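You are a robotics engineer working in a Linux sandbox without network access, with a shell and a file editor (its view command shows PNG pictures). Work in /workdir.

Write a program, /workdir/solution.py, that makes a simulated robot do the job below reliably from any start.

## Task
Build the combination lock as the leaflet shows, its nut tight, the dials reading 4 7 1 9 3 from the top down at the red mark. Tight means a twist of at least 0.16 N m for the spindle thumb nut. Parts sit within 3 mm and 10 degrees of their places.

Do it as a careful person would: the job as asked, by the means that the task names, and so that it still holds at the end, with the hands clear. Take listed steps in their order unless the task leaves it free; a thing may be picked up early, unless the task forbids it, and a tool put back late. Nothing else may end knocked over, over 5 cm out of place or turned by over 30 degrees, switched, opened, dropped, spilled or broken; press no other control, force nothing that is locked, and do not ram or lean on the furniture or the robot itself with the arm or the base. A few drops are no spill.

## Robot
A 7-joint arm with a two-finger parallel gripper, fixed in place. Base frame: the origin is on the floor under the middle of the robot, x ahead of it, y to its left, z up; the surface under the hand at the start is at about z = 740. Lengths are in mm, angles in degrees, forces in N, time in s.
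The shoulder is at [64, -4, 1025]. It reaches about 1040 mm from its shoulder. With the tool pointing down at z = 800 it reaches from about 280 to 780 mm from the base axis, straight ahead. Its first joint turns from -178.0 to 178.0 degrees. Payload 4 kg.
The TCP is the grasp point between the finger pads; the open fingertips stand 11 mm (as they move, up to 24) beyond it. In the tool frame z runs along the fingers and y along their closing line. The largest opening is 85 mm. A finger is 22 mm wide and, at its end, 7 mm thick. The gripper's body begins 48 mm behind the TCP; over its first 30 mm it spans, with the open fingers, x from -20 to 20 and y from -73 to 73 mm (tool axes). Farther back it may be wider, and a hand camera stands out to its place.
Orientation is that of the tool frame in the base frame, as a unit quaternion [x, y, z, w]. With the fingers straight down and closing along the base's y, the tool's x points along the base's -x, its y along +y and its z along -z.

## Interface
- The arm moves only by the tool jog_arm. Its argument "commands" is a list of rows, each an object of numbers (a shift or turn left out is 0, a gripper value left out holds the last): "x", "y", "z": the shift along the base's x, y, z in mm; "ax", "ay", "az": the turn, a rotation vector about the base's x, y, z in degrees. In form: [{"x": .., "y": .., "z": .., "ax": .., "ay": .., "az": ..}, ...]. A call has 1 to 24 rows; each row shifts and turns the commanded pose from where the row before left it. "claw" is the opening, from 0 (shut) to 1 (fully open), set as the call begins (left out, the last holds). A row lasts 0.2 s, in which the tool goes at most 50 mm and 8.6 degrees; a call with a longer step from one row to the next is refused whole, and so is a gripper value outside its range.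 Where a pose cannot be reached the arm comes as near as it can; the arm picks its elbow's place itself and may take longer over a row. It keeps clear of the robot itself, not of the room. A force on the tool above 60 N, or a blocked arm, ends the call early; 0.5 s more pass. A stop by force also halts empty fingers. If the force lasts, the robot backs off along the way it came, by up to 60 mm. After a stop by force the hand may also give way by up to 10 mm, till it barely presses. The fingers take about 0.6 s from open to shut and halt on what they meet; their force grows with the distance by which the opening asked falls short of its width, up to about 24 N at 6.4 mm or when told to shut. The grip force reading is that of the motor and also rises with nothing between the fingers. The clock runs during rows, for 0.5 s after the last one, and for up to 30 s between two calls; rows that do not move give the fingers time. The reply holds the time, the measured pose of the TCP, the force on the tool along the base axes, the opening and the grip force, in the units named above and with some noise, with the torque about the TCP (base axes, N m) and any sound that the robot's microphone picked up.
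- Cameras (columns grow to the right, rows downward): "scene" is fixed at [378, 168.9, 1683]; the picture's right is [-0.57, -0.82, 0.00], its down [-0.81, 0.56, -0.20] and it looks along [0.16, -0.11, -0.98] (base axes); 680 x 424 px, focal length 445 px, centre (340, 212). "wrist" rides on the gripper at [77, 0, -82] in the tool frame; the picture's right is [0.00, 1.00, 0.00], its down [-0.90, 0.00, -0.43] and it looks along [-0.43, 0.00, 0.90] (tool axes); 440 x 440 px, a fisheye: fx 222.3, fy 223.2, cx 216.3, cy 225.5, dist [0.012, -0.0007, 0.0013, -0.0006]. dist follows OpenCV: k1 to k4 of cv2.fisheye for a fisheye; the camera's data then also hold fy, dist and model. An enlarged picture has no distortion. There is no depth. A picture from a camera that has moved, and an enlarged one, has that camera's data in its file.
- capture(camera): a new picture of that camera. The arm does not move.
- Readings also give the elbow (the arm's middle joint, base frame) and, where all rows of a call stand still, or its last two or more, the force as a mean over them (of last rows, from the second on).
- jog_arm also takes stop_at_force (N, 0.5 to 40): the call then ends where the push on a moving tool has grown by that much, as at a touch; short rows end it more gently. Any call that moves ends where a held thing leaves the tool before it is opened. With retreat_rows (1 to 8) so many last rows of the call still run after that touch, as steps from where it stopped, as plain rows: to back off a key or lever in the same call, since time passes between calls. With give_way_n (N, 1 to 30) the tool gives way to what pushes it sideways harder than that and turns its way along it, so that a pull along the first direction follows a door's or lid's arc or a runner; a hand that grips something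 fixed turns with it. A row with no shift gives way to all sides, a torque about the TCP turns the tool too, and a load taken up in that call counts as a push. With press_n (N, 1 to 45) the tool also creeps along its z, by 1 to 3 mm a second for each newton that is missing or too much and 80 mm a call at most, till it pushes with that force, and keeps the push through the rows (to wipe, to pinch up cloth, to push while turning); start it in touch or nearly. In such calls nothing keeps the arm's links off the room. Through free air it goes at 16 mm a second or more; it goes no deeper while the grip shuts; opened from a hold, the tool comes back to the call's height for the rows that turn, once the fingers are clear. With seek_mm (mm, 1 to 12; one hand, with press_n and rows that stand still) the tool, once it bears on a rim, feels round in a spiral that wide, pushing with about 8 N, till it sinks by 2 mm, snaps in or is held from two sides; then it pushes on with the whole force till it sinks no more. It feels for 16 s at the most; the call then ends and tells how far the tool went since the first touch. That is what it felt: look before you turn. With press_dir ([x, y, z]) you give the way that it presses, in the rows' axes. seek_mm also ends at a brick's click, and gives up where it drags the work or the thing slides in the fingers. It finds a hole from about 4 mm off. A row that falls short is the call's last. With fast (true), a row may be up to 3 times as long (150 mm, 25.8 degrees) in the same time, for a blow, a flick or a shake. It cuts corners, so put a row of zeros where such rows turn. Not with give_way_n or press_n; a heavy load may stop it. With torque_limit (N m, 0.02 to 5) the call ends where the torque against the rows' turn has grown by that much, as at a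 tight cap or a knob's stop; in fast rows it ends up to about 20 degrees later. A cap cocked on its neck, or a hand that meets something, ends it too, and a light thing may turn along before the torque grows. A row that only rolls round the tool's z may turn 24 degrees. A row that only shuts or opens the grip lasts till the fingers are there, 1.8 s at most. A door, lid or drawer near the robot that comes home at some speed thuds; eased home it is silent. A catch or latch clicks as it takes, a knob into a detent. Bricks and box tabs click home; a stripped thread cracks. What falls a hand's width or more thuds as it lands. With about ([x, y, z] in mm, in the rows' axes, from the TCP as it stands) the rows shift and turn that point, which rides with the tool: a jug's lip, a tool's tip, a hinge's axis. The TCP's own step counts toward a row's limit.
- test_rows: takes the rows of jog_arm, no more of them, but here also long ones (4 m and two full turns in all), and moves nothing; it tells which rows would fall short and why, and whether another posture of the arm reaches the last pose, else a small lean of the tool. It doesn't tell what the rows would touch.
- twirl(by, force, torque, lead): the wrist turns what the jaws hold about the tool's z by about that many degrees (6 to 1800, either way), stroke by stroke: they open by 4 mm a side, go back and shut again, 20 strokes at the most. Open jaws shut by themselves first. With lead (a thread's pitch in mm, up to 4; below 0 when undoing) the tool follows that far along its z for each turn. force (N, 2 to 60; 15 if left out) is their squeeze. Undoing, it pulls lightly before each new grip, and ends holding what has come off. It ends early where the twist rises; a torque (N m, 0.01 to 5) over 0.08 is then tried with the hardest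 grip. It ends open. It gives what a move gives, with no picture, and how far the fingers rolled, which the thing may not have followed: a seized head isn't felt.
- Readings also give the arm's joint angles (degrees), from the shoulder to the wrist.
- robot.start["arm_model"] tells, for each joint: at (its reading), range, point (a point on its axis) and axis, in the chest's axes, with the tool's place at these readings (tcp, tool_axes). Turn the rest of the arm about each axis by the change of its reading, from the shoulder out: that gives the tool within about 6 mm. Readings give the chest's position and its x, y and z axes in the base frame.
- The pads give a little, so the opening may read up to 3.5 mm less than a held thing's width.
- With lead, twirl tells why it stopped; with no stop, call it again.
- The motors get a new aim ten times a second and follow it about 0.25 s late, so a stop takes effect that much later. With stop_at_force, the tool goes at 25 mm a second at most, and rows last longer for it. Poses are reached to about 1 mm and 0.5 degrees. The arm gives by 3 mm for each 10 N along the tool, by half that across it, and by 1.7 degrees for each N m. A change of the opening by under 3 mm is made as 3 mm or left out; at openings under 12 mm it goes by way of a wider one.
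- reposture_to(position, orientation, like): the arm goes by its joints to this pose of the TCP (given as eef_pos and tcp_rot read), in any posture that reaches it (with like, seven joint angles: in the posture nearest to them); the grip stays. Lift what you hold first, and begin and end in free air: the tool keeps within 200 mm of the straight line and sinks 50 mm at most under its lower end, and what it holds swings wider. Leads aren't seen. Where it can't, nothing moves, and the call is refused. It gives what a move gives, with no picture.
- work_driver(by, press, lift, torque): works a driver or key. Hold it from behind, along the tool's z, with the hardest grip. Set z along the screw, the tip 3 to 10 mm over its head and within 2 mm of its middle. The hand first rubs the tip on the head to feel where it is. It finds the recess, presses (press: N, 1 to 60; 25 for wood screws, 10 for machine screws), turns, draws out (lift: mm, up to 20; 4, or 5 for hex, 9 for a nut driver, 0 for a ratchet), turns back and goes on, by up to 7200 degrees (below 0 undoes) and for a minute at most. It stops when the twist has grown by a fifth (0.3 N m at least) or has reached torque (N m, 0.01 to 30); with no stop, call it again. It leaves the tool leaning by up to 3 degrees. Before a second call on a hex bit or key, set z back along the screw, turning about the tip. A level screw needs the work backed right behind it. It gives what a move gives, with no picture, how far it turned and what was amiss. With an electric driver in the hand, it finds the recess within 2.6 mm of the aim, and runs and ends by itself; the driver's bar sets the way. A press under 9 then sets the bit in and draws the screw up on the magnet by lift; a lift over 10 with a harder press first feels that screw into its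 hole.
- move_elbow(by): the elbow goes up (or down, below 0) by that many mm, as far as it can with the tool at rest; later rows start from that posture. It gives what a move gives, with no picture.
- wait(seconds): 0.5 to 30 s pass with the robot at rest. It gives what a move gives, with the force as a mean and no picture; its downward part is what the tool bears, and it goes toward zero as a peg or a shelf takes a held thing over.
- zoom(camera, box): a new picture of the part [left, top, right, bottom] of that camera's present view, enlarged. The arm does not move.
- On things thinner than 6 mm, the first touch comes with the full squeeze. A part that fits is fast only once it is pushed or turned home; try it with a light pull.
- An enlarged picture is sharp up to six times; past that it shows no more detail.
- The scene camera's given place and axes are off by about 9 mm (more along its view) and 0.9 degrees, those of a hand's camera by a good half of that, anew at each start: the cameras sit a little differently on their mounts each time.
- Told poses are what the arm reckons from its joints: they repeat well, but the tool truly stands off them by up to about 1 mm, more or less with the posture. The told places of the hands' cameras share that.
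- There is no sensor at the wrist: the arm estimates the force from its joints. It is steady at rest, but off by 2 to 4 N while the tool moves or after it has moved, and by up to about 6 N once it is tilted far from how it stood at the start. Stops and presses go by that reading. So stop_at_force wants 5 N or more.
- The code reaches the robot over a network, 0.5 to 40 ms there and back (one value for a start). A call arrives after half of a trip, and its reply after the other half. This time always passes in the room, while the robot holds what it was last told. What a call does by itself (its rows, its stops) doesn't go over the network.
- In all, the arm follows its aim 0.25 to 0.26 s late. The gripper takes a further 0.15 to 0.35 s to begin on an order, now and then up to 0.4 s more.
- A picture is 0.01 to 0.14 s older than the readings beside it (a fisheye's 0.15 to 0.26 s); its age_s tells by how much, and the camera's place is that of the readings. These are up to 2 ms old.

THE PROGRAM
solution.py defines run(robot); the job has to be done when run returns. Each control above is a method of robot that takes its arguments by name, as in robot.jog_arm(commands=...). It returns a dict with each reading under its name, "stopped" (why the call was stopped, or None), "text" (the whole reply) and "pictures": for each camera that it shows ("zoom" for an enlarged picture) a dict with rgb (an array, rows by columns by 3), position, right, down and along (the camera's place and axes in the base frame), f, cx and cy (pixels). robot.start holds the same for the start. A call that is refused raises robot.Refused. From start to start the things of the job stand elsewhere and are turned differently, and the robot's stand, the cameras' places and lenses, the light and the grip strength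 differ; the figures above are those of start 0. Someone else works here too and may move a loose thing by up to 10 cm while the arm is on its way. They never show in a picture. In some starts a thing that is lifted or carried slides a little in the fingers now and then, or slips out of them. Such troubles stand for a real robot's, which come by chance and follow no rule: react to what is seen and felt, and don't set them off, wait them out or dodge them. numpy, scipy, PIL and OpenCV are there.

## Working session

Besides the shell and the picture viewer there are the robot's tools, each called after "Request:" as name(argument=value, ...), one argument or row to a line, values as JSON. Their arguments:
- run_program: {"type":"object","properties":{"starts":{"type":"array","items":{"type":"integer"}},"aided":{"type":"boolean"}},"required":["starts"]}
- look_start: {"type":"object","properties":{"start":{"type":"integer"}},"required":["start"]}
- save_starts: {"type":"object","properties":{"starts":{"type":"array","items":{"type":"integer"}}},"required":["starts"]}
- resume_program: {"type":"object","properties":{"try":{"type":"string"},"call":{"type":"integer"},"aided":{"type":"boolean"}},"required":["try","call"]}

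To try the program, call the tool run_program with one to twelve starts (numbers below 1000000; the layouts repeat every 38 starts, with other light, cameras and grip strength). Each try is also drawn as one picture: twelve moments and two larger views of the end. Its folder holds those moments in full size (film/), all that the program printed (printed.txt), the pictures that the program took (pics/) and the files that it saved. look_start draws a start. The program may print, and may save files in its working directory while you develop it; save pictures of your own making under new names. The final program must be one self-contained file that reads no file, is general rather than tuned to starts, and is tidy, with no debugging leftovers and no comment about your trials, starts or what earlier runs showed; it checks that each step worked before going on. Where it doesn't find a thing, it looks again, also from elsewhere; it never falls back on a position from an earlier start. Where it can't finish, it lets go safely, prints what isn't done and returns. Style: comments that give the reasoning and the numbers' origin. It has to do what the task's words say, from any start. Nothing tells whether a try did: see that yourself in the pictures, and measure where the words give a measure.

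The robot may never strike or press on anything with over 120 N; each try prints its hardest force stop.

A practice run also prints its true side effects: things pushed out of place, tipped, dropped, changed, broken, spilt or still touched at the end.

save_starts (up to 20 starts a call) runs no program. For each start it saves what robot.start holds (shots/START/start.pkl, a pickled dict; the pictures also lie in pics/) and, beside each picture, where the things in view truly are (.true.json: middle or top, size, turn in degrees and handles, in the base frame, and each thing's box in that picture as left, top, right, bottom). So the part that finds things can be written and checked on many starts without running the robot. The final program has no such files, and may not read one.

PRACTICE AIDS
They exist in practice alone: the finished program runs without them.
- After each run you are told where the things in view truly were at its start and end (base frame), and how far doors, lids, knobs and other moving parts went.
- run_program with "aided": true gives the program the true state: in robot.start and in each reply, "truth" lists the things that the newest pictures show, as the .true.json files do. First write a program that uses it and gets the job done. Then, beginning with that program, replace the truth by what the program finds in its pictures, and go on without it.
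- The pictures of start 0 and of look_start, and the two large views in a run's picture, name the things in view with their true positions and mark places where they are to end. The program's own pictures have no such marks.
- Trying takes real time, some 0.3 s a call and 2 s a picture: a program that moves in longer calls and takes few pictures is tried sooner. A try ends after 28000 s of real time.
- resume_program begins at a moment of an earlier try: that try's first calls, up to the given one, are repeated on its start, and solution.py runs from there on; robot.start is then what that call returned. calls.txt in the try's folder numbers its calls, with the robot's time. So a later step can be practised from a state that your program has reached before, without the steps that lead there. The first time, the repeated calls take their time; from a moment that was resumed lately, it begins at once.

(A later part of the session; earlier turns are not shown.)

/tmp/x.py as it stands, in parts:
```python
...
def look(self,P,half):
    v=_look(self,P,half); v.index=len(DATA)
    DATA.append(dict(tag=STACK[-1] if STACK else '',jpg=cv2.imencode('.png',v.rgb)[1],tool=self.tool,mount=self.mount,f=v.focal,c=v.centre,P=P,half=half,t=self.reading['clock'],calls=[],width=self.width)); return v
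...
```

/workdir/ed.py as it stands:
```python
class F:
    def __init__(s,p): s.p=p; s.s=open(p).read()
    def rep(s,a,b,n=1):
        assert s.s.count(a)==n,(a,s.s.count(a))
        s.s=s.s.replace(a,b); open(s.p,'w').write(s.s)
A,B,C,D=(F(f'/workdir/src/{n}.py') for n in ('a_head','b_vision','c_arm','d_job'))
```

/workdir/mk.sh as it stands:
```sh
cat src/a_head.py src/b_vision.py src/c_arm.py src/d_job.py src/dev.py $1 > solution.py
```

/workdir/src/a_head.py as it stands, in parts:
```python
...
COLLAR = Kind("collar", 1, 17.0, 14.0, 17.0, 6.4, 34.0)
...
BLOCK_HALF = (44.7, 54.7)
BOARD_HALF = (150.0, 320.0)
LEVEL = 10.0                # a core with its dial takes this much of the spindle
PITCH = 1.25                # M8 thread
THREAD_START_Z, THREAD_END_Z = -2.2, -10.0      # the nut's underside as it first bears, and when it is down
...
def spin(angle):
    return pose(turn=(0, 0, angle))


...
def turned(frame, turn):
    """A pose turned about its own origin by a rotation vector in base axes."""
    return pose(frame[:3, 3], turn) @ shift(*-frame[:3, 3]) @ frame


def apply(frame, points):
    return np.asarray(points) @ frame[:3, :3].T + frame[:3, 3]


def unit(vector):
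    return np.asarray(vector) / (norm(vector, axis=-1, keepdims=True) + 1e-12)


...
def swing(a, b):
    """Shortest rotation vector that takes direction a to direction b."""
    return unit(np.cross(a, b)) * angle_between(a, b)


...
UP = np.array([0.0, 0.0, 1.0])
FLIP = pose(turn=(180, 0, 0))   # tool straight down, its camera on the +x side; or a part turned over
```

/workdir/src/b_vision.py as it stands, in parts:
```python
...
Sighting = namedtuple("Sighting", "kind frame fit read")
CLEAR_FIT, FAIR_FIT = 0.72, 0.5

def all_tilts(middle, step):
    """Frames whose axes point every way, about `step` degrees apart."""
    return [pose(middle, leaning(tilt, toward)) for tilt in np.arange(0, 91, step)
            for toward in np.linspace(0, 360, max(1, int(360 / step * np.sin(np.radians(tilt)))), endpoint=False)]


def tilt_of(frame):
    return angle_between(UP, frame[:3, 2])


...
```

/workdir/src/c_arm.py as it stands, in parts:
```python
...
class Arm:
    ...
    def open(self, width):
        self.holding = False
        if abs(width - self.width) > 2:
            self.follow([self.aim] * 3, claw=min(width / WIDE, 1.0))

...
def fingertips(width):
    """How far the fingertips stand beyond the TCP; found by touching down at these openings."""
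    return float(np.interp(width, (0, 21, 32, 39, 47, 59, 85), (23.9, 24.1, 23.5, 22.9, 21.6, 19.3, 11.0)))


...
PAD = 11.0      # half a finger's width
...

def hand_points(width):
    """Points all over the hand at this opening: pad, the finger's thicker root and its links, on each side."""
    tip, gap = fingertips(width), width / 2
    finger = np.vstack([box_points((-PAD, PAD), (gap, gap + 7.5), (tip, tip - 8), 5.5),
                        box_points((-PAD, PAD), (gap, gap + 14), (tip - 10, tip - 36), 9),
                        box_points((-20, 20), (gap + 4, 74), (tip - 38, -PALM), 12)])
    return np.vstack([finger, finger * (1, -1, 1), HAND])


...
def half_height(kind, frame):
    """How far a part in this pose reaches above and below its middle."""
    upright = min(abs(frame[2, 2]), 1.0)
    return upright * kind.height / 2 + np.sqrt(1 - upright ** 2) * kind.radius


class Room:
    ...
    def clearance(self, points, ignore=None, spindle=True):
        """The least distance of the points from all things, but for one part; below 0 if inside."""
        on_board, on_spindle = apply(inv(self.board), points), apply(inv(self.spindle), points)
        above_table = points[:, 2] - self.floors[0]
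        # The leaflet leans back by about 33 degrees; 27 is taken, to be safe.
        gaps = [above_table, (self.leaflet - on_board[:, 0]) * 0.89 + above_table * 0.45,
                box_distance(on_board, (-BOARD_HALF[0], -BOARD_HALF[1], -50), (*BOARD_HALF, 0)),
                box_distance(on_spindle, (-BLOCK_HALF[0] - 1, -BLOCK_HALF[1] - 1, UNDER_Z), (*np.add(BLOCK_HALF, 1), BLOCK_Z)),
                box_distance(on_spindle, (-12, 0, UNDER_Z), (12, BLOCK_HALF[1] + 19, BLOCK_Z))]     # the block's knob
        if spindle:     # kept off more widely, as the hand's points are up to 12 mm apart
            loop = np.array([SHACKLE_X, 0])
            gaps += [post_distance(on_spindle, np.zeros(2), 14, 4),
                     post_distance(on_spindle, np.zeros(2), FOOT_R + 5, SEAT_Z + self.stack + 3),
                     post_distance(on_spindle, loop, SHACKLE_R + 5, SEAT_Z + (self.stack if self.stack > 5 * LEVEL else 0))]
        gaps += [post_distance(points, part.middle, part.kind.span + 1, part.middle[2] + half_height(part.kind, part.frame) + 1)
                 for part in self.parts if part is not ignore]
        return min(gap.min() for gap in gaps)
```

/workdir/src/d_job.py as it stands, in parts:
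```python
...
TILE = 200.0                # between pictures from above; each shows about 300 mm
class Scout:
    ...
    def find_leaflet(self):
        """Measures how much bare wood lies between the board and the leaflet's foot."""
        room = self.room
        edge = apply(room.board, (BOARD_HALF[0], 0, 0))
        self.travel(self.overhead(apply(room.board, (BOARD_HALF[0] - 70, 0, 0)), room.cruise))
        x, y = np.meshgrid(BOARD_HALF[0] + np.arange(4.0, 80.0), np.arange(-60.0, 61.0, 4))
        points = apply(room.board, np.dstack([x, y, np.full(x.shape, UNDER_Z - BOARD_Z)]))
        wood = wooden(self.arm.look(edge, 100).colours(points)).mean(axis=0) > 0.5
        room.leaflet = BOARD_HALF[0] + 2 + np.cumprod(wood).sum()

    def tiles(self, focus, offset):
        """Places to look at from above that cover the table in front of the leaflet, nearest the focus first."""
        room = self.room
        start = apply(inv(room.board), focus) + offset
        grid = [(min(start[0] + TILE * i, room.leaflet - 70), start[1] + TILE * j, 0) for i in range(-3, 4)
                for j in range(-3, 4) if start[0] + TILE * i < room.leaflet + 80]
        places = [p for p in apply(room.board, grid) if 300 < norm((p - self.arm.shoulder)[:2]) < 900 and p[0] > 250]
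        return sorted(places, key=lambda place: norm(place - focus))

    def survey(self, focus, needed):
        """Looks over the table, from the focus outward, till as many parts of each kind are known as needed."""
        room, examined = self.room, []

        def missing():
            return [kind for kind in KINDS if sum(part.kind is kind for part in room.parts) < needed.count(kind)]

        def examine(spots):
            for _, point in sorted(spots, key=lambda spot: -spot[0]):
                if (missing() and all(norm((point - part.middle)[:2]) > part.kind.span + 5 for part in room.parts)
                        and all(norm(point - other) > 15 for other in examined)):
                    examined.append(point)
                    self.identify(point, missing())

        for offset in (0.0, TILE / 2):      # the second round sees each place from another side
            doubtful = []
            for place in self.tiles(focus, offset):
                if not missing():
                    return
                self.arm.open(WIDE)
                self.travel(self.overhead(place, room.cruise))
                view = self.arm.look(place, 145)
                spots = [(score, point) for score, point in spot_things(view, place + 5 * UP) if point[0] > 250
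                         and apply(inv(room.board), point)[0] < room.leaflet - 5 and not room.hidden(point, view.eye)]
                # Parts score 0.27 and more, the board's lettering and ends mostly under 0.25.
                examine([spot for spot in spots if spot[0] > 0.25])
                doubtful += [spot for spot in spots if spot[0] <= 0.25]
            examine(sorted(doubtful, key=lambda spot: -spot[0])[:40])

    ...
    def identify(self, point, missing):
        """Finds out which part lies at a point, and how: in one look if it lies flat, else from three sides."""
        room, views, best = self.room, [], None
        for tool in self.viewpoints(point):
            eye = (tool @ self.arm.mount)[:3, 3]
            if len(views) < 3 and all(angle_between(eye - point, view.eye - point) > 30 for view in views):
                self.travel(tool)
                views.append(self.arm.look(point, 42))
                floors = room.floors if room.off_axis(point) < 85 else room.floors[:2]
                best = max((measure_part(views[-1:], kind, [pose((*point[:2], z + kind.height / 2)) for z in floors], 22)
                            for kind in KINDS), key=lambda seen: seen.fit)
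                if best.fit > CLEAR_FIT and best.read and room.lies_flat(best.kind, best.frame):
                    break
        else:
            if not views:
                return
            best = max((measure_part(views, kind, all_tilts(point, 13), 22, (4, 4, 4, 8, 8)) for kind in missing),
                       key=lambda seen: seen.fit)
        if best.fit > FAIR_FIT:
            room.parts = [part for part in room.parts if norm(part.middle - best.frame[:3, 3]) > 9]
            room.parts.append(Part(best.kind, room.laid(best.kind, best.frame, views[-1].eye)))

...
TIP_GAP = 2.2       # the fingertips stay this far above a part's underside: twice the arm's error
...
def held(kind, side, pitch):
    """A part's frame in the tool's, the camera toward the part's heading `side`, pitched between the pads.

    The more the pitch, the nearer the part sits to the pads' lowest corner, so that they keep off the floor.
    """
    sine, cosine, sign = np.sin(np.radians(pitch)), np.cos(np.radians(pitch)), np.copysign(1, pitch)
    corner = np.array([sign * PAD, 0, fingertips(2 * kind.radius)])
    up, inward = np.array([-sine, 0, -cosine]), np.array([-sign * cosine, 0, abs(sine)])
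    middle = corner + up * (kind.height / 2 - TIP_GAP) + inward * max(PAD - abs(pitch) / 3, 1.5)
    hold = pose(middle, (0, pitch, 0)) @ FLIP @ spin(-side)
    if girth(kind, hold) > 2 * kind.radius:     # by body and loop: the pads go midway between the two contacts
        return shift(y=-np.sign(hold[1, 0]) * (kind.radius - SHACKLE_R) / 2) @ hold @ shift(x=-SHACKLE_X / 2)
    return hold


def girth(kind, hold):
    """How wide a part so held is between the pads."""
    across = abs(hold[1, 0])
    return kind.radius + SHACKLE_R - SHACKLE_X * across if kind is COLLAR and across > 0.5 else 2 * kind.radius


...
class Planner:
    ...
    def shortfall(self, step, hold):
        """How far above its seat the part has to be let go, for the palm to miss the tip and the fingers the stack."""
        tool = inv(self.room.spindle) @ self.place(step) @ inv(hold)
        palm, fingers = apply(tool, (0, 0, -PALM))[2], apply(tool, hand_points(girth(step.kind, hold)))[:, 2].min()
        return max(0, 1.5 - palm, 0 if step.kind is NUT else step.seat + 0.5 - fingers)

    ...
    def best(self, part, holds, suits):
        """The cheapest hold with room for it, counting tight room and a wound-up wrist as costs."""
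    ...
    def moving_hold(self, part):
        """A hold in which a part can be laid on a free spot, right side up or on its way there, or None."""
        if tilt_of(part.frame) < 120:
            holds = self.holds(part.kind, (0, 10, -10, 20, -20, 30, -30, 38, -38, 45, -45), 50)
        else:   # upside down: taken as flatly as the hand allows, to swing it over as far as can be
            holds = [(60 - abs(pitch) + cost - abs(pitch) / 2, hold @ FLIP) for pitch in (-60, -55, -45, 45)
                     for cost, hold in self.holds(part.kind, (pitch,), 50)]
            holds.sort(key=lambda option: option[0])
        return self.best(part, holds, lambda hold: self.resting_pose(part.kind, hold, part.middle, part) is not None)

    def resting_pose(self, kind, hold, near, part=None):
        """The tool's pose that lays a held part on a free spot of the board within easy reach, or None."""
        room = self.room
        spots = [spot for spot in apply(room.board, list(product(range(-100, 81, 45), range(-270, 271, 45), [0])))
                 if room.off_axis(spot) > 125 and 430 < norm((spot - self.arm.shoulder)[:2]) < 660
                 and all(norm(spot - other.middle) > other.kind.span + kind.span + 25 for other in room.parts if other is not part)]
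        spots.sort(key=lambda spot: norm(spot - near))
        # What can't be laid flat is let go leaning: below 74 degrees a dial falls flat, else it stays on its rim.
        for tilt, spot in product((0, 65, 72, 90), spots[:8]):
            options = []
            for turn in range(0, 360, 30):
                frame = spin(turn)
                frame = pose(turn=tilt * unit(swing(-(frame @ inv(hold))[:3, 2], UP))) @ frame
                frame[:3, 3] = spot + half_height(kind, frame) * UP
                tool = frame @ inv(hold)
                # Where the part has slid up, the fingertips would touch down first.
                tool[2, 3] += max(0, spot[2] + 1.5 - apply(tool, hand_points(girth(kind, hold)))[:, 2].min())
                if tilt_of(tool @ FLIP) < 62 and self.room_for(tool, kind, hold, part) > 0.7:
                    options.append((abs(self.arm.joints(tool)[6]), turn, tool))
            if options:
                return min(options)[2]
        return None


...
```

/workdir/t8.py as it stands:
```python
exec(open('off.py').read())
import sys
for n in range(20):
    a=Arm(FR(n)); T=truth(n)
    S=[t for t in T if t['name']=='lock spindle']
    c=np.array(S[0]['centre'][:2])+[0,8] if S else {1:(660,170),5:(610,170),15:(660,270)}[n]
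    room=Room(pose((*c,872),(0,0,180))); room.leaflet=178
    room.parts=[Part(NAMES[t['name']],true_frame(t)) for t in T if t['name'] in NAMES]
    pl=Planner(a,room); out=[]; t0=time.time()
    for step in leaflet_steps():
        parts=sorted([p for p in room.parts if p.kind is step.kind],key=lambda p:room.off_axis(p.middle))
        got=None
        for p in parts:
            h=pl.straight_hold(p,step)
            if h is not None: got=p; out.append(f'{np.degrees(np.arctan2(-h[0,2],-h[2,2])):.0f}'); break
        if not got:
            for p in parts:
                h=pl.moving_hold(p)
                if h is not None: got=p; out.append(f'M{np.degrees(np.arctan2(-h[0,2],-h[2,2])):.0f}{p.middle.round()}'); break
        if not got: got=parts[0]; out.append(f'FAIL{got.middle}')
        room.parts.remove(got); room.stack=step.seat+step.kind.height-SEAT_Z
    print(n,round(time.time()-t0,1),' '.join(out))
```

View /tmp/a.png

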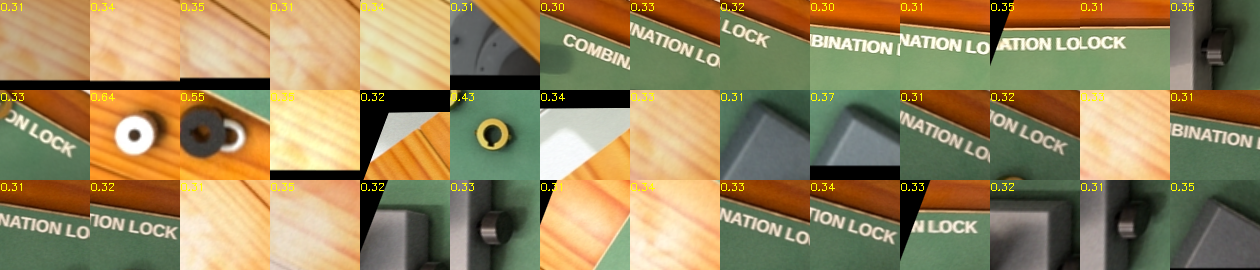

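```bash
cd /workdir && python - <<'EOF'
exec(open('/workdir/ed.py').read())
A.rep('''BOARD_HALF = (150.0, 320.0)
''','''BOARD_HALF = (150.0, 320.0)
TABLE_HALF = 700.0          # half the table's length; the board lies midway, and a wall may stand at either end
''')
C.rep('''* 0.89 + above_table * 0.45,
''','''* 0.89 + above_table * 0.45, TABLE_HALF - 20 - np.abs(on_board[:, 1]),
''')
D.rep('''                for j in range(-3, 4) if start[0] + TILE * i < room.leaflet + 80]
''','''                for j in range(-6, 7) if start[0] + TILE * i < room.leaflet + 80 and abs(start[1] + TILE * j) < TABLE_HALF - 70]
''')
D.rep('''        grid = [(min(start[0] + TILE * i, room.leaflet - 70), start[1] + TILE * j, 0) for i in range(-3, 4)
                for j in range(-6, 7) if start[0] + TILE * i < room.leaflet + 80 and abs(start[1] + TILE * j) < TABLE_HALF - 70]
''','''        last = np.array([room.leaflet - 70, TABLE_HALF - 160])     # with the camera here, the hand still has room
        grid = [start[:2] + TILE * np.array(step) for step in product(range(-6, 7), repeat=2)]
        grid = [(min(x, last[0]), np.clip(y, -last[1], last[1]), 0) for x, y in grid if x < last[0] + 150 and abs(y) < last[1] + 150]
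''')
D.rep(".mean(axis=0) > 0.5",".mean(axis=0) > 0.3     # glare bleaches some")
D.rep('''                # Parts score 0.27 and more, the board's lettering and ends mostly under 0.25.
                examine([spot for spot in spots if spot[0] > 0.25])
                doubtful += [spot for spot in spots if spot[0] <= 0.25]
''','''                # Parts mostly score over a third; glare, lettering and the block's corners mostly less.
                examine([spot for spot in spots if spot[0] > 0.33])
                doubtful += [spot for spot in spots if spot[0] <= 0.33]
''')
D.rep("[:40])","[:20])")
D.rep("views.append(self.arm.look(point, 42))","views.append(self.arm.look(point, 46))")
D.rep("for z in floors], 22)","for z in floors], 26)")
D.rep("all_tilts(point, 13), 22,","all_tilts(point, 13), 26,")
D.rep('''        if best.fit > FAIR_FIT:
            room.parts''','''        if best.fit > GOOD_FIT:
            room.parts''')
B.rep("CLEAR_FIT, FAIR_FIT = 0.72, 0.5","""# A part in the open fits by 0.75 or more and one partly hidden by 0.55; other things fit by less than 0.5,
# and parts of another kind by less than 0.7.
CLEAR_FIT, GOOD_FIT, FAIR_FIT = 0.72, 0.6, 0.5""")
D.rep('''    middle = corner + up * (kind.height / 2 - TIP_GAP) + inward * max(PAD - abs(pitch) / 3, 1.5)
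''','''    middle = corner + up * (kind.height / 2 - TIP_GAP) + inward * max(PAD - abs(pitch) / 3, 1.5)
    if abs(pitch) > 60:     # only a part on its rim is taken so, and that leaves room for the whole fingertip
        middle = (0, 0, corner[2] - 6)
''')
i=D.s.index('        if tilt_of(part.frame) < 120:'); j=D.s.index('        return self.best(part, holds, lambda hold: self.resting_pose')
D.rep(D.s[i:j],'''        if tilt_of(part.frame) < 120:
            holds = self.holds(part.kind, (0, 10, -10, 20, -20, 30, -30, 38, -38, 45, -45, 70, -70, 90, -90), 50)
        else:   # the hand leans 60 degrees one way and 44 the other, enough to stand an upturned part on its rim
            holds = [(cost, hold @ FLIP) for cost, hold in self.holds(part.kind, (38, 43, -45, -52, -60), 50)]
''')
i=D.s.index("        # What can't be laid flat"); j=D.s.index("                if tilt_of(tool @ FLIP) < 62")
D.rep(D.s[i:j],'''        # Let go leaning by up to 64 degrees, every part falls flat. Failing that, it is stood on its rim.
        for tilt, spot in product((0, 15, 35, 55, 90), spots[:8]):
            options = []
            for turn in range(0, 360, 30):
                frame = spin(turn)
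                frame = turned(frame, tilt * unit(swing(-(frame @ inv(hold))[:3, 2], UP)))
                frame[:3, 3] = spot + half_height(kind, frame) * UP
                tool = frame @ inv(hold)
                if kind is COLLAR and frame[2, 0] > 0.3:    # it would land on its loop
                    break
                # Where the part has slid up, the fingertips would touch down first.
                tool[2, 3] += max(0, spot[2] + 1.5 - apply(tool, tips(girth(kind, hold)))[:, 2].min())
''')
C.rep('''def hand_points(width):''','''def tips(width):
    """The corners of the two fingertips."""
    return np.array(list(product((-PAD, PAD), (-width / 2 - 7.5, width / 2 + 7.5), [fingertips(width)])))


def hand_points(width):''')
D.rep("apply(tool, hand_points(girth(step.kind, hold)))[:, 2].min()","apply(tool, tips(girth(step.kind, hold)))[:, 2].min()")
EOF
cat devrun.py e13.py > /tmp/x.py; sh mk.sh /tmp/x.py; python -c "import solution"; python t8.py | grep M
```

```text
6 1.0 -0 -0 -0 -0 -10 -0 -0 -0 M-45[778. 194. 745.] -0 -0 -0
7 0.4 -0 -0 -0 -0 -0 -0 M-20[843. 275. 756.] -0 M-38[839. 323. 756.] -0 -0 -0
15 0.9 -0 -0 -0 -10 -10 -0 -0 -0 M-30[772. 436. 756.] -0 M-0[480. 312. 747.] -0
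18 1.5 -0 -0 -0 -0 -10 -0 -10 -0 -0 -0 M10[450. 326. 750.] M30[453. 189. 753.]
19 1.0 -0 -0 -0 -0 -0 -0 -10 -0 -0 -0 M-0[433. 161. 747.] -0
```

Request:
run_program(
  starts=[0,7,11,13],
)

```text
start 0: the program ran to its end; ended at 1723 s after 809 calls; force stops 0; side effects: none; picture: runs/020_start0/film.png
truly, at the start (base frame, mm): dial core middle [540.0, 250.0, 756.0], turned -70.0 degrees; number dial middle [416.0, 40.0, 745.0], turned -109.0 degrees; dial core middle [546.0, 293.0, 756.0], turned -26.0 degrees; number dial middle [538.0, -106.0, 756.0], turned -70.0 degrees; dial core middle [701.0, 44.0, 756.0], turned -136.0 degrees; number dial middle [591.0, 14.0, 756.0], turned 74.0 degrees; dial core middle [657.0, 262.0, 756.0], turned -67.0 degrees; number dial middle [604.0, -96.0, 756.0], turned -65.0 degrees; dial core middle [715.0, 102.0, 756.0], turned 114.0 degrees; number dial middle [678.0, -95.0, 756.0], turned 152.0 degrees; end collar middle [506.0, 191.0, 758.0], turned 135.0 degrees; spindle thumb nut middle [375.0, 157.0, 746.0], turned -4.0 degrees; lock spindle middle [610.0, 112.0, 811.0], turned -90.0 degrees; combination lock board middle [610.0, 120.0, 745.0], turned -90.0 degrees
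truly, at the end (base frame, mm): dial core middle [540.0, 250.0, 756.0], turned -70.0 degrees; number dial middle [416.0, 40.0, 745.0], turned -109.0 degrees; dial core middle [546.0, 293.0, 756.0], turned -26.0 degrees; number dial middle [538.0, -106.0, 756.0], turned -70.0 degrees; dial core middle [701.0, 44.0, 756.0], turned -136.0 degrees; number dial middle [505.0, -16.0, 767.0], turned -168.0 degrees; dial core middle [657.0, 262.0, 756.0], turned -67.0 degrees; number dial middle [604.0, -96.0, 756.0], turned -65.0 degrees; dial core middle [685.0, -13.0, 762.0], turned -18.0 degrees; number dial middle [678.0, -95.0, 756.0], turned 152.0 degrees; end collar middle [544.0, 43.0, 765.0], turned -159.0 degrees; spindle thumb nut middle [506.0, 343.0, 765.0], turned -147.0 degrees; lock spindle middle [610.0, 112.0, 811.0], turned -90.0 degrees; combination lock board middle [610.0, 120.0, 745.0], turned -90.0 degrees
dial lie True [590.3  13.7 755.4] tilt 180.0 yaw -177.7 t 90.8
   hold [ 8.2  0.  22.2] pitch -142.0 roll 0.0 side -36
dial lie True [559.2 -11.2 767.5] tilt 84.1 yaw 20.8 t 149.2
   hold [ 0.   0.  17.3] pitch 90.0 roll -0.0 side -7
dial lie True [541.9 -23.8 755.4] tilt 0.0 yaw -117.3 t 201.4
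dial lie False [541.9 -23.8 755.4] tilt 180.0 yaw -117.3 t 201.4
   hold [ 8.2  0.  22.2] pitch -142.0 roll 0.0 side 36
dial lie False [ 537.6 -106.5  755.4] tilt 0.0 yaw 38.8 t 733.2
collar lie True [511.5 196.6 757.6] tilt 180.0 yaw 45.5 t 733.2
   hold [ 6.9  0.  20.5] pitch -142.0 roll 0.0 side 171
collar lie True [535.7  39.1 767.9] tilt 90.2 yaw -158.4 t 818.6
   hold None
core [ 8.1  0.  22.8] pitch -142.0 roll 0.0 side 99
core lie True [700.8  43.4 755.6] tilt 0.0 yaw 134.3 t 1292.0
nut [ 7.2  0.  21.3] pitch -142.0 roll 0.0 side -27
Traceback (most recent call last):
  File "solution.py", line 1518, in run
    try: _run(robot)
         ~~~~^^^^^^^
  File "solution.py", line 1558, in _run
    right(kind,min([p for p in room.parts if p.kind is kind],key=lambda p:norm(p.middle-job.lost_near)))
               ~~~^^^^^^^^^^^^^^^^^^^^^^^^^^^^^^^^^^^^^^^^^^^^^^^^^^^^^^^^^^^^^^^^^^^^^^^^^^^^^^^^^^^^^
ValueError: min() iterable argument is empty

start 7: the program ran to its end; ended at 2280 s after 1022 calls; force stops 0; side effects: none; picture: runs/020_start7/film.png
truly, at the start (base frame, mm): dial core middle [640.0, 350.0, 756.0], turned -70.0 degrees; number dial middle [486.0, 108.0, 745.0], turned 57.0 degrees; dial core middle [647.0, 408.0, 756.0], turned -111.0 degrees; number dial middle [563.0, 26.0, 756.0], turned 51.0 degrees; dial core middle [693.0, 328.0, 756.0], turned -163.0 degrees; number dial middle [709.0, 107.0, 756.0], turned 104.0 degrees; dial core middle [839.0, 323.0, 756.0], turned -63.0 degrees; number dial middle [710.0, 20.0, 756.0], turned -50.0 degrees; dial core middle [843.0, 275.0, 756.0], turned -169.0 degrees; number dial middle [768.0, 94.0, 756.0], turned -5.0 degrees; end collar middle [526.0, 305.0, 747.0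], turned 4.0 degrees; spindle thumb nut middle [605.0, 170.0, 757.0], turned -90.0 degrees; lock spindle middle [710.0, 212.0, 811.0], turned -90.0 degrees
truly, at the end (base frame, mm): dial core middle [640.0, 350.0, 756.0], turned -70.0 degrees; number dial middle [486.0, 108.0, 745.0], turned 57.0 degrees; dial core middle [647.0, 408.0, 756.0], turned -111.0 degrees; number dial middle [563.0, 26.0, 756.0], turned 51.0 degrees; dial core middle [693.0, 328.0, 756.0], turned -163.0 degrees; number dial middle [717.0, 84.0, 767.0], turned -7.0 degrees; dial core middle [839.0, 323.0, 756.0], turned -63.0 degrees; number dial middle [710.0, 20.0, 756.0], turned -50.0 degrees; dial core middle [642.0, 87.0, 762.0], turned 164.0 degrees; number dial middle [768.0, 94.0, 756.0], turned -5.0 degrees; end collar middle [665.0, -52.0, 758.0], turned -83.0 degrees; spindle thumb nut middle [610.0, 130.0, 765.0], turned -171.0 degrees; lock spindle middle [710.0, 212.0, 811.0], turned -90.0 degrees; combination lock board middle [710.0, 220.0, 745.0], turned -90.0 degrees
dial lie True [708.8 107.3 755.1] tilt 180.0 yaw -147.5 t 114.9
   hold [ 8.2  0.  22.2] pitch -142.0 roll 0.0 side -0
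dial lie True [710.   20.5 755.1] tilt 0.0 yaw 57.9 t 805.3
dial lie False [710.   20.5 755.1] tilt 180.0 yaw 57.9 t 805.3
   hold [ 8.2  0.  22.2] pitch -142.0 roll 0.0 side -108
dial lie False [711.4  19.5 755.1] tilt 0.0 yaw 57.6 t 812.5
collar lie True [527.1 295.9 746.3] tilt 180.0 yaw -87.1 t 812.5
   hold [ 6.9  0.  20.5] pitch -142.0 roll 0.0 side 162
collar lie True [682.   90.9 767.3] tilt 89.9 yaw -167.9 t 1378.9
   hold [ 1.2  8.  14.1] pitch 70.0 roll -0.0 side 72
collar lie True [681.3  90.6 768.2] tilt 90.5 yaw -167.4 t 1389.4
   hold [-1.2  8.  14.1] pitch -70.0 roll -0.0 side 108
collar lie True [681.4  90.9 767.4] tilt 89.7 yaw -167.6 t 1392.4
   hold [ 1.2  8.  14.1] pitch 70.0 roll -0.0 side 72
collar lie True [648.9  85.6 757.3] tilt 0.0 yaw 89.8 t 1455.4
collar lie False [648.9  85.6 757.3] tilt 180.0 yaw 89.8 t 1455.4
   hold [ 6.9  0.  20.5] pitch -142.0 roll 0.0 side -180
collar lie False [687.3 -50.9 767.5] tilt 89.8 yaw 179.4 t 1550.8
   hold [-1.2 -8.  14.1] pitch -70.0 roll -0.0 side -108
collar lie False [657.1 -53.2 757.3] tilt 0.0 yaw -172.0 t 1581.5
core [ 8.1  0.  22.8] pitch -142.0 roll 0.0 side -72
core lie False [692.9 328.3 755.3] tilt 0.0 yaw 106.5 t 1635.1
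nut [ 7.2  0.  21.3] pitch -142.0 roll 0.0 side -171
Traceback (most recent call last):
  File "solution.py", line 1518, in run
    try: _run(robot)
         ~~~~^^^^^^^
  File "solution.py", line 1558, in _run
    right(kind,min([p for p in room.parts if p.kind is kind],key=lambda p:norm(p.middle-job.lost_near)))
               ~~~^^^^^^^^^^^^^^^^^^^^^^^^^^^^^^^^^^^^^^^^^^^^^^^^^^^^^^^^^^^^^^^^^^^^^^^^^^^^^^^^^^^^^
ValueError: min() iterable argument is empty

start 11: the program ran to its end; ended at 1185 s after 535 calls; force stops 0; side effects: none; picture: runs/020_start11/film.png
truly, at the start (base frame, mm): dial core middle [591.0, 369.0, 756.0], turned -56.0 degrees; number dial middle [530.0, 109.0, 756.0], turned 17.0 degrees; dial core middle [591.0, 458.0, 756.0], turned 83.0 degrees; number dial middle [544.0, 41.0, 756.0], turned 40.0 degrees; dial core middle [663.0, 305.0, 756.0], turned -143.0 degrees; number dial middle [701.0, 99.0, 756.0], turned -163.0 degrees; dial core middle [767.0, 286.0, 756.0], turned 6.0 degrees; number dial middle [670.0, 15.0, 756.0], turned -179.0 degrees; dial core middle [756.0, 236.0, 756.0], turned -173.0 degrees; number dial middle [767.0, 62.0, 756.0], turned -32.0 degrees; end collar middle [514.0, 331.0, 758.0], turned 92.0 degrees; spindle thumb nut middle [423.0, 276.0, 746.0], turned -63.0 degrees; lock spindle middle [660.0, 212.0, 811.0], turned -90.0 degrees; combination lock board middle [660.0, 220.0, 745.0], turned -90.0 degrees
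truly, at the end (base frame, mm): dial core middle [591.0, 369.0, 756.0], turned -56.0 degrees; number dial middle [530.0, 109.0, 756.0], turned 17.0 degrees; dial core middle [591.0, 458.0, 756.0], turned 83.0 degrees; number dial middle [544.0, 41.0, 756.0], turned 40.0 degrees; dial core middle [663.0, 305.0, 756.0], turned -143.0 degrees; number dial middle [700.0, 85.0, 767.0], turned 174.0 degrees; dial core middle [767.0, 286.0, 756.0], turned 6.0 degrees; number dial middle [670.0, 15.0, 756.0], turned -179.0 degrees; dial core middle [756.0, 236.0, 756.0], turned -173.0 degrees; number dial middle [767.0, 62.0, 756.0], turned -32.0 degrees; end collar middle [516.0, -50.0, 765.0], turned -180.0 degrees; spindle thumb nut middle [423.0, 276.0, 746.0], turned -63.0 degrees; lock spindle middle [660.0, 212.0, 811.0], turned -90.0 degrees; combination lock board middle [660.0, 220.0, 745.0], turned -90.0 degrees
dial lie True [700.6  99.1 755.3] tilt 180.0 yaw -55.3 t 102.0
   hold [ 8.2  0.  22.2] pitch -142.0 roll 0.0 side 144
dial lie True [669.7  15.  755.3] tilt 0.0 yaw -71.5 t 644.8
dial lie False [669.7  15.  755.3] tilt 180.0 yaw -71.5 t 644.8
   hold [ 8.2  0.  22.2] pitch -142.0 roll 0.0 side 72
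dial lie False [670.   15.7 755.3] tilt 0.0 yaw -70.6 t 653.5
collar lie True [522.6 330.8 757.5] tilt 180.0 yaw 1.9 t 653.5
   hold [ 6.9  0.  20.5] pitch -142.0 roll 0.0 side -180
   trouble the arm stopped on its way
collar lie True [522.6 330.8 757.5] tilt 180.0 yaw 1.9 t 1138.0
   hold [ 6.9  0.  20.5] pitch -142.0 roll 0.0 side -180
   trouble the arm stopped on its way
Traceback (most recent call last):
  File "solution.py", line 1518, in run
    try: _run(robot)
         ~~~~^^^^^^^
  File "solution.py", line 1550, in _run
    part=right(kind,part)
  File "solution.py", line 1544, in right
    job.scout.survey(job.lost_near,need)
    ~~~~~~~~~~~~~~~~^^^^^^^^^^^^^^^^^^^^
  File "solution.py", line 1472, in g
    r=f(self,*a,**k)
  File "solution.py", line 962, in survey
    self.travel(self.overhead(place, room.cruise))
    ~~~~~~~~~~~^^^^^^^^^^^^^^^^^^^^^^^^^^^^^^^^^^^
  File "solution.py", line 858, in travel
    raise Trouble("the arm stopped on its way")
<run_path>.Trouble: the arm stopped on its way

start 13: the program ran to its end; ended at 1045 s after 508 calls; force stops 0; side effects: none; picture: runs/020_start13/film.png
truly, at the start (base frame, mm): dial core middle [547.0, 38.0, 756.0], turned 59.0 degrees; number dial middle [504.0, 98.0, 756.0], turned 66.0 degrees; dial core middle [540.0, 420.0, 756.0], turned -125.0 degrees; number dial middle [494.0, 19.0, 756.0], turned 97.0 degrees; dial core middle [663.0, 20.0, 756.0], turned -24.0 degrees; number dial middle [636.0, 113.0, 756.0], turned -145.0 degrees; dial core middle [712.0, 272.0, 756.0], turned -14.0 degrees; number dial middle [610.0, 20.0, 756.0], turned -50.0 degrees; dial core middle [700.0, 95.0, 756.0], turned -21.0 degrees; number dial middle [752.0, 23.0, 756.0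], turned -153.0 degrees; end collar middle [496.0, 223.0, 758.0], turned -85.0 degrees; spindle thumb nut middle [492.0, 170.0, 757.0], turned 111.0 degrees; lock spindle middle [610.0, 212.0, 811.0], turned -90.0 degrees; combination lock board middle [610.0, 220.0, 745.0], turned -90.0 degrees
truly, at the end (base frame, mm): dial core middle [547.0, 38.0, 756.0], turned 59.0 degrees; number dial middle [504.0, 98.0, 756.0], turned 66.0 degrees; dial core middle [540.0, 420.0, 756.0], turned -125.0 degrees; number dial middle [494.0, 19.0, 756.0], turned 97.0 degrees; dial core middle [663.0, 20.0, 756.0], turned -24.0 degrees; number dial middle [647.0, 79.0, 756.0], turned 70.0 degrees; dial core middle [596.0, 363.0, 756.0], turned -30.0 degrees; number dial middle [610.0, 20.0, 756.0], turned -50.0 degrees; dial core middle [700.0, 95.0, 756.0], turned -21.0 degrees; number dial middle [752.0, 23.0, 756.0], turned -153.0 degrees; end collar middle [507.0, 319.0, 758.0], turned -9.0 degrees; spindle thumb nut middle [510.0, -49.0, 765.0], turned 159.0 degrees; lock spindle middle [610.0, 212.0, 811.0], turned -90.0 degrees; combination lock board middle [610.0, 220.0, 745.0], turned -90.0 degrees; combination lock leaflet middle [885.0, 220.0, 873.0], turned -90.0 degrees
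 -61.4 t 177.9
dial lie False [650.9  77.  755.5] tilt 180.0 yaw -61.4 t 177.9
   hold [ 8.2  0.  22.2] pitch -142.0 roll 0.0 side 144
dial lie False [650.6  84.8 766.3] tilt 85.8 yaw 169.4 t 229.3
   hold [ 0.   0.  17.3] pitch -90.0 roll -0.0 side -101
dial lie False [646.9  79.1 755.5] tilt 0.0 yaw 178.7 t 262.4
collar lie True [486.9 222.  757.7] tilt 180.0 yaw -174.6 t 262.4
   hold [ 6.9 -8.5 20.5] pitch -142.0 roll 0.0 side 90
   trouble the fingers didn't close on the collar
collar lie True [487.2 221.7 757.7] tilt 180.0 yaw -174.6 t 280.2
   hold [ 6.9 -8.5 20.5] pitch -142.0 roll 0.0 side 90
collar lie True [494.4 225.1 757.7] tilt 180.0 yaw 147.8 t 282.4
   hold [ 6.9  8.5 20.5] pitch -142.0 roll 0.0 side -90
   trouble the fingers didn't close on the collar
collar lie True [494.9 225.2 757.7] tilt 180.0 yaw 146.5 t 305.9
   hold [ 6.9  8.5 20.5] pitch -142.0 roll 0.0 side -90
collar lie True [503.  225.7 757.7] tilt 180.0 yaw 168.2 t 308.5
   hold [ 6.9  8.5 20.5] pitch -142.0 roll 0.0 side -90
collar lie True [514.5 313.9 767.9] tilt 90.3 yaw -149.9 t 347.7
   hold [ 1.2 -8.  14.1] pitch 70.0 roll -0.0 side -72
collar lie True [512.3 315.3 757.7] tilt 0.0 yaw 147.9 t 384.6
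collar lie False [512.3 315.3 757.7] tilt 180.0 yaw 147.9 t 384.6
   hold [ 6.9  8.5 20.5] pitch -142.0 roll 0.0 side -90
collar lie False [515.1 314.9 767.7] tilt 89.4 yaw -151.0 t 436.0
   hold [ 0.6 -8.4 15.7] pitch 70.0 roll -0.0 side -81
   trouble the fingers didn't close on the collar
collar lie False [514.6 315.2 768.9] tilt 89.6 yaw -150.3 t 460.7
   hold [ 0.6 -8.4 15.7] pitch 70.0 roll -0.0 side -81
collar lie False [505.9 310.8 757.7] tilt 0.0 yaw -98.5 t 491.3
core [ 8.1  0.  22.8] pitch -142.0 roll 0.0 side 126
core lie False [600.1 356.9 761.3] tilt 89.6 yaw 35.7 t 617.4
   hold [ 0.   0.  18.1] pitch -90.0 roll -0.0 side -83
core lie False [600.2 356.8 760.9] tilt 89.9 yaw 36.4 t 626.3
   hold [ 0.   0.  18.1] pitch 90.0 roll -0.0 side -97
core lie False [596.5 363.1 755.7] tilt 0.0 yaw -119.6 t 657.1
nut [ 7.2  0.  21.3] pitch -142.0 roll 0.0 side -171
Traceback (most recent call last):
  File "solution.py", line 1518, in run
    try: _run(robot)
         ~~~~^^^^^^^
  File "solution.py", line 1558, in _run
    right(kind,min([p for p in room.parts if p.kind is kind],key=lambda p:norm(p.middle-job.lost_near)))
               ~~~^^^^^^^^^^^^^^^^^^^^^^^^^^^^^^^^^^^^^^^^^^^^^^^^^^^^^^^^^^^^^^^^^^^^^^^^^^^^^^^^^^^^^
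ValueError: min() iterable argument is empty
```

```bash
cd /workdir && ls && wc -l src/*.py && cat src/a_head.py && ls runs | tail -20
```

```text
M5.pkl
ba.py
brief.sh
d5.pkl
d6.pkl
devh.py
devrun.py
digits.pkl
dm.py
e1.py
e10.py
e11.py
e12.py
e13.py
e2.py
e3.py
e4.py
e5.py
e6.py
e7.py
e8.py
e9.py
ed.py
lib0.py
m1.py
m2.py
m3.py
mk.sh
mont.py
off.py
pics
runs
shots
show.sh
solution.py
src
start0
t1.py
t10.py
t11.py
t2.py
t3.py
t4.py
t5.py
t6.py
t7.py
t8.py
t9.py
vis0.py
x5.pkl
x5b.pkl
  113 src/a_head.py
  409 src/b_vision.py
  306 src/c_arm.py
  625 src/d_job.py
    7 src/dev.py
 1460 total
"""Builds the combination lock: five times a core and a dial, then the end collar and the thumb nut.

The hand camera is first calibrated on the spindle. Every part is then measured by fitting its
outline to the edges of an enlarged picture: where it lies, how it sits in the fingers, and how it
sits on the spindle afterwards. A part that can't go straight from where it lies to the spindle
(too far out, tilted, wrong side up) is first laid flat on a free spot of the board.

Lengths are in mm and angles in degrees. Poses are 4 x 4 matrices, in the base frame unless named
otherwise. A part's frame has its origin in the part's middle, z along the bore and x toward the
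keyway (for a dial: toward the digit 0). The spindle's frame has its origin on the tip, z up and x
toward the key and the red mark.
"""
from collections import namedtuple
from itertools import islice, product

import cv2
import numpy as np
from numpy.linalg import inv, norm
from scipy.spatial.transform import Rotation

CODE = (4, 7, 1, 9, 3)      # from the top down
TABLE_Z = 740.0             # as told; only a first guess, the spindle's height is measured

# Sizes of the kit, measured in hand-camera pictures. radius: of the body; face and hole: outer and
# inner edge of the flat face; span: how far lugs, knurl or shackle stand out from the axis.
Kind = namedtuple("Kind", "name count radius height face hole span")
CORE = Kind("core", 5, 10.6, 10.0, 10.6, 6.45, 12.6)
DIAL = Kind("dial", 5, 17.0, 9.6, 17.0, 13.0, 17.0)
COLLAR = Kind("collar", 1, 17.0, 14.0, 17.0, 6.4, 34.0)
NUT = Kind("nut", 1, 14.0, 13.0, 13.15, 4.95, 14.0)
KINDS = (CORE, DIAL, COLLAR, NUT)
KEYWAY_END, KEYWAY_HALF = 8.65, 2.25    # the keyway's radial end and half width
BAND_HALF = 4.3                         # half the height of a dial's white band
SHACKLE_X, SHACKLE_R = -22.0, 12.0      # middle and outer radius of the collar's loop

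# The spindle and what it stands on; heights count from the tip.
TIP_R, SHAFT_R, FOOT_R = 3.0, 6.0, 17.0
SHOULDER_Z, SEAT_Z, BLOCK_Z, BOARD_Z, UNDER_Z = -13.0, -75.0, -97.0, -121.0, -132.0
BLOCK_HALF = (44.7, 54.7)
BOARD_HALF = (150.0, 320.0)
TABLE_HALF = 700.0          # half the table's length; the board lies midway, and a wall may stand at either end
LEVEL = 10.0                # a core with its dial takes this much of the spindle
PITCH = 1.25                # M8 thread
THREAD_START_Z, THREAD_END_Z = -2.2, -10.0      # the nut's underside as it first bears, and when it is down

# The dials' digits 0 to 9, as 15 rows of 8 pixels of 0.5 mm; a row is one byte.
GLYPHS = ("107c7eeeeeeeeeeeeeeeeeeefe7e18", "0c1c7c7c1c1c1c1c1c1c1c1c1c1c1c", "1c7e7e77e7e70e0e1c3838707fff7e",
          "387efeee0e1e1c1e0eeeeeeefe7c38", "1e3e3e3e3e7e6e6e6eeeffff0e0e0e", "1e7e7e60687e7e660666e6ee7e7e18",
          "007e7e66e6e0fefefee6e6ee7e7e18", "7efe7e0e0e1c1c1c38383878707070", "187e7eeee67e7e7eeee6e6ee7e7c18",
          "187e7ee6e6e6ee7e7e0666ee7e7e18")


# ---------------------------------------------------------------------------------- poses

def pose(position=(0, 0, 0), turn=(0, 0, 0)):
    """A pose from a position and a rotation vector."""
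    result = np.eye(4)
    result[:3, :3] = Rotation.from_rotvec(turn, degrees=True).as_matrix()
    result[:3, 3] = position
    return result


def spin(angle):
    return pose(turn=(0, 0, angle))


def shift(x=0.0, y=0.0, z=0.0):
    return pose((x, y, z))


def turned(frame, turn):
    """A pose turned about its own origin by a rotation vector in base axes."""
    return pose(frame[:3, 3], turn) @ shift(*-frame[:3, 3]) @ frame


def apply(frame, points):
    return np.asarray(points) @ frame[:3, :3].T + frame[:3, 3]


def unit(vector):
    return np.asarray(vector) / (norm(vector, axis=-1, keepdims=True) + 1e-12)


def wrap(angle):
    return (angle + 180.0) % 360.0 - 180.0


def heading(vector):
    return np.degrees(np.arctan2(vector[1], vector[0]))


def angle_between(a, b):
    return np.degrees(np.arccos(np.clip(unit(a) @ unit(b), -1, 1)))


def turn_between(a, b):
    """Rotation vector, in base axes, that takes pose a to pose b."""
    return Rotation.from_matrix(b[:3, :3] @ a[:3, :3].T).as_rotvec(degrees=True)


def swing(a, b):
    """Shortest rotation vector that takes direction a to direction b."""
    return unit(np.cross(a, b)) * angle_between(a, b)


def leaning(amount, toward):
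    """Rotation vector that tips the upward direction by `amount` toward a heading."""
    return amount * np.array([-np.sin(np.radians(toward)), np.cos(np.radians(toward)), 0.0])


UP = np.array([0.0, 0.0, 1.0])
FLIP = pose(turn=(180, 0, 0))   # tool straight down, its camera on the +x side; or a part turned over

017_start0
018_start1
018_start10
018_start11
018_start15
018_start19
018_start2
018_start3
018_start4
018_start5
018_start6
018_start8
018_start9
019_start0
019_start11
019_start7
020_start0
020_start11
020_start13
020_start7
```

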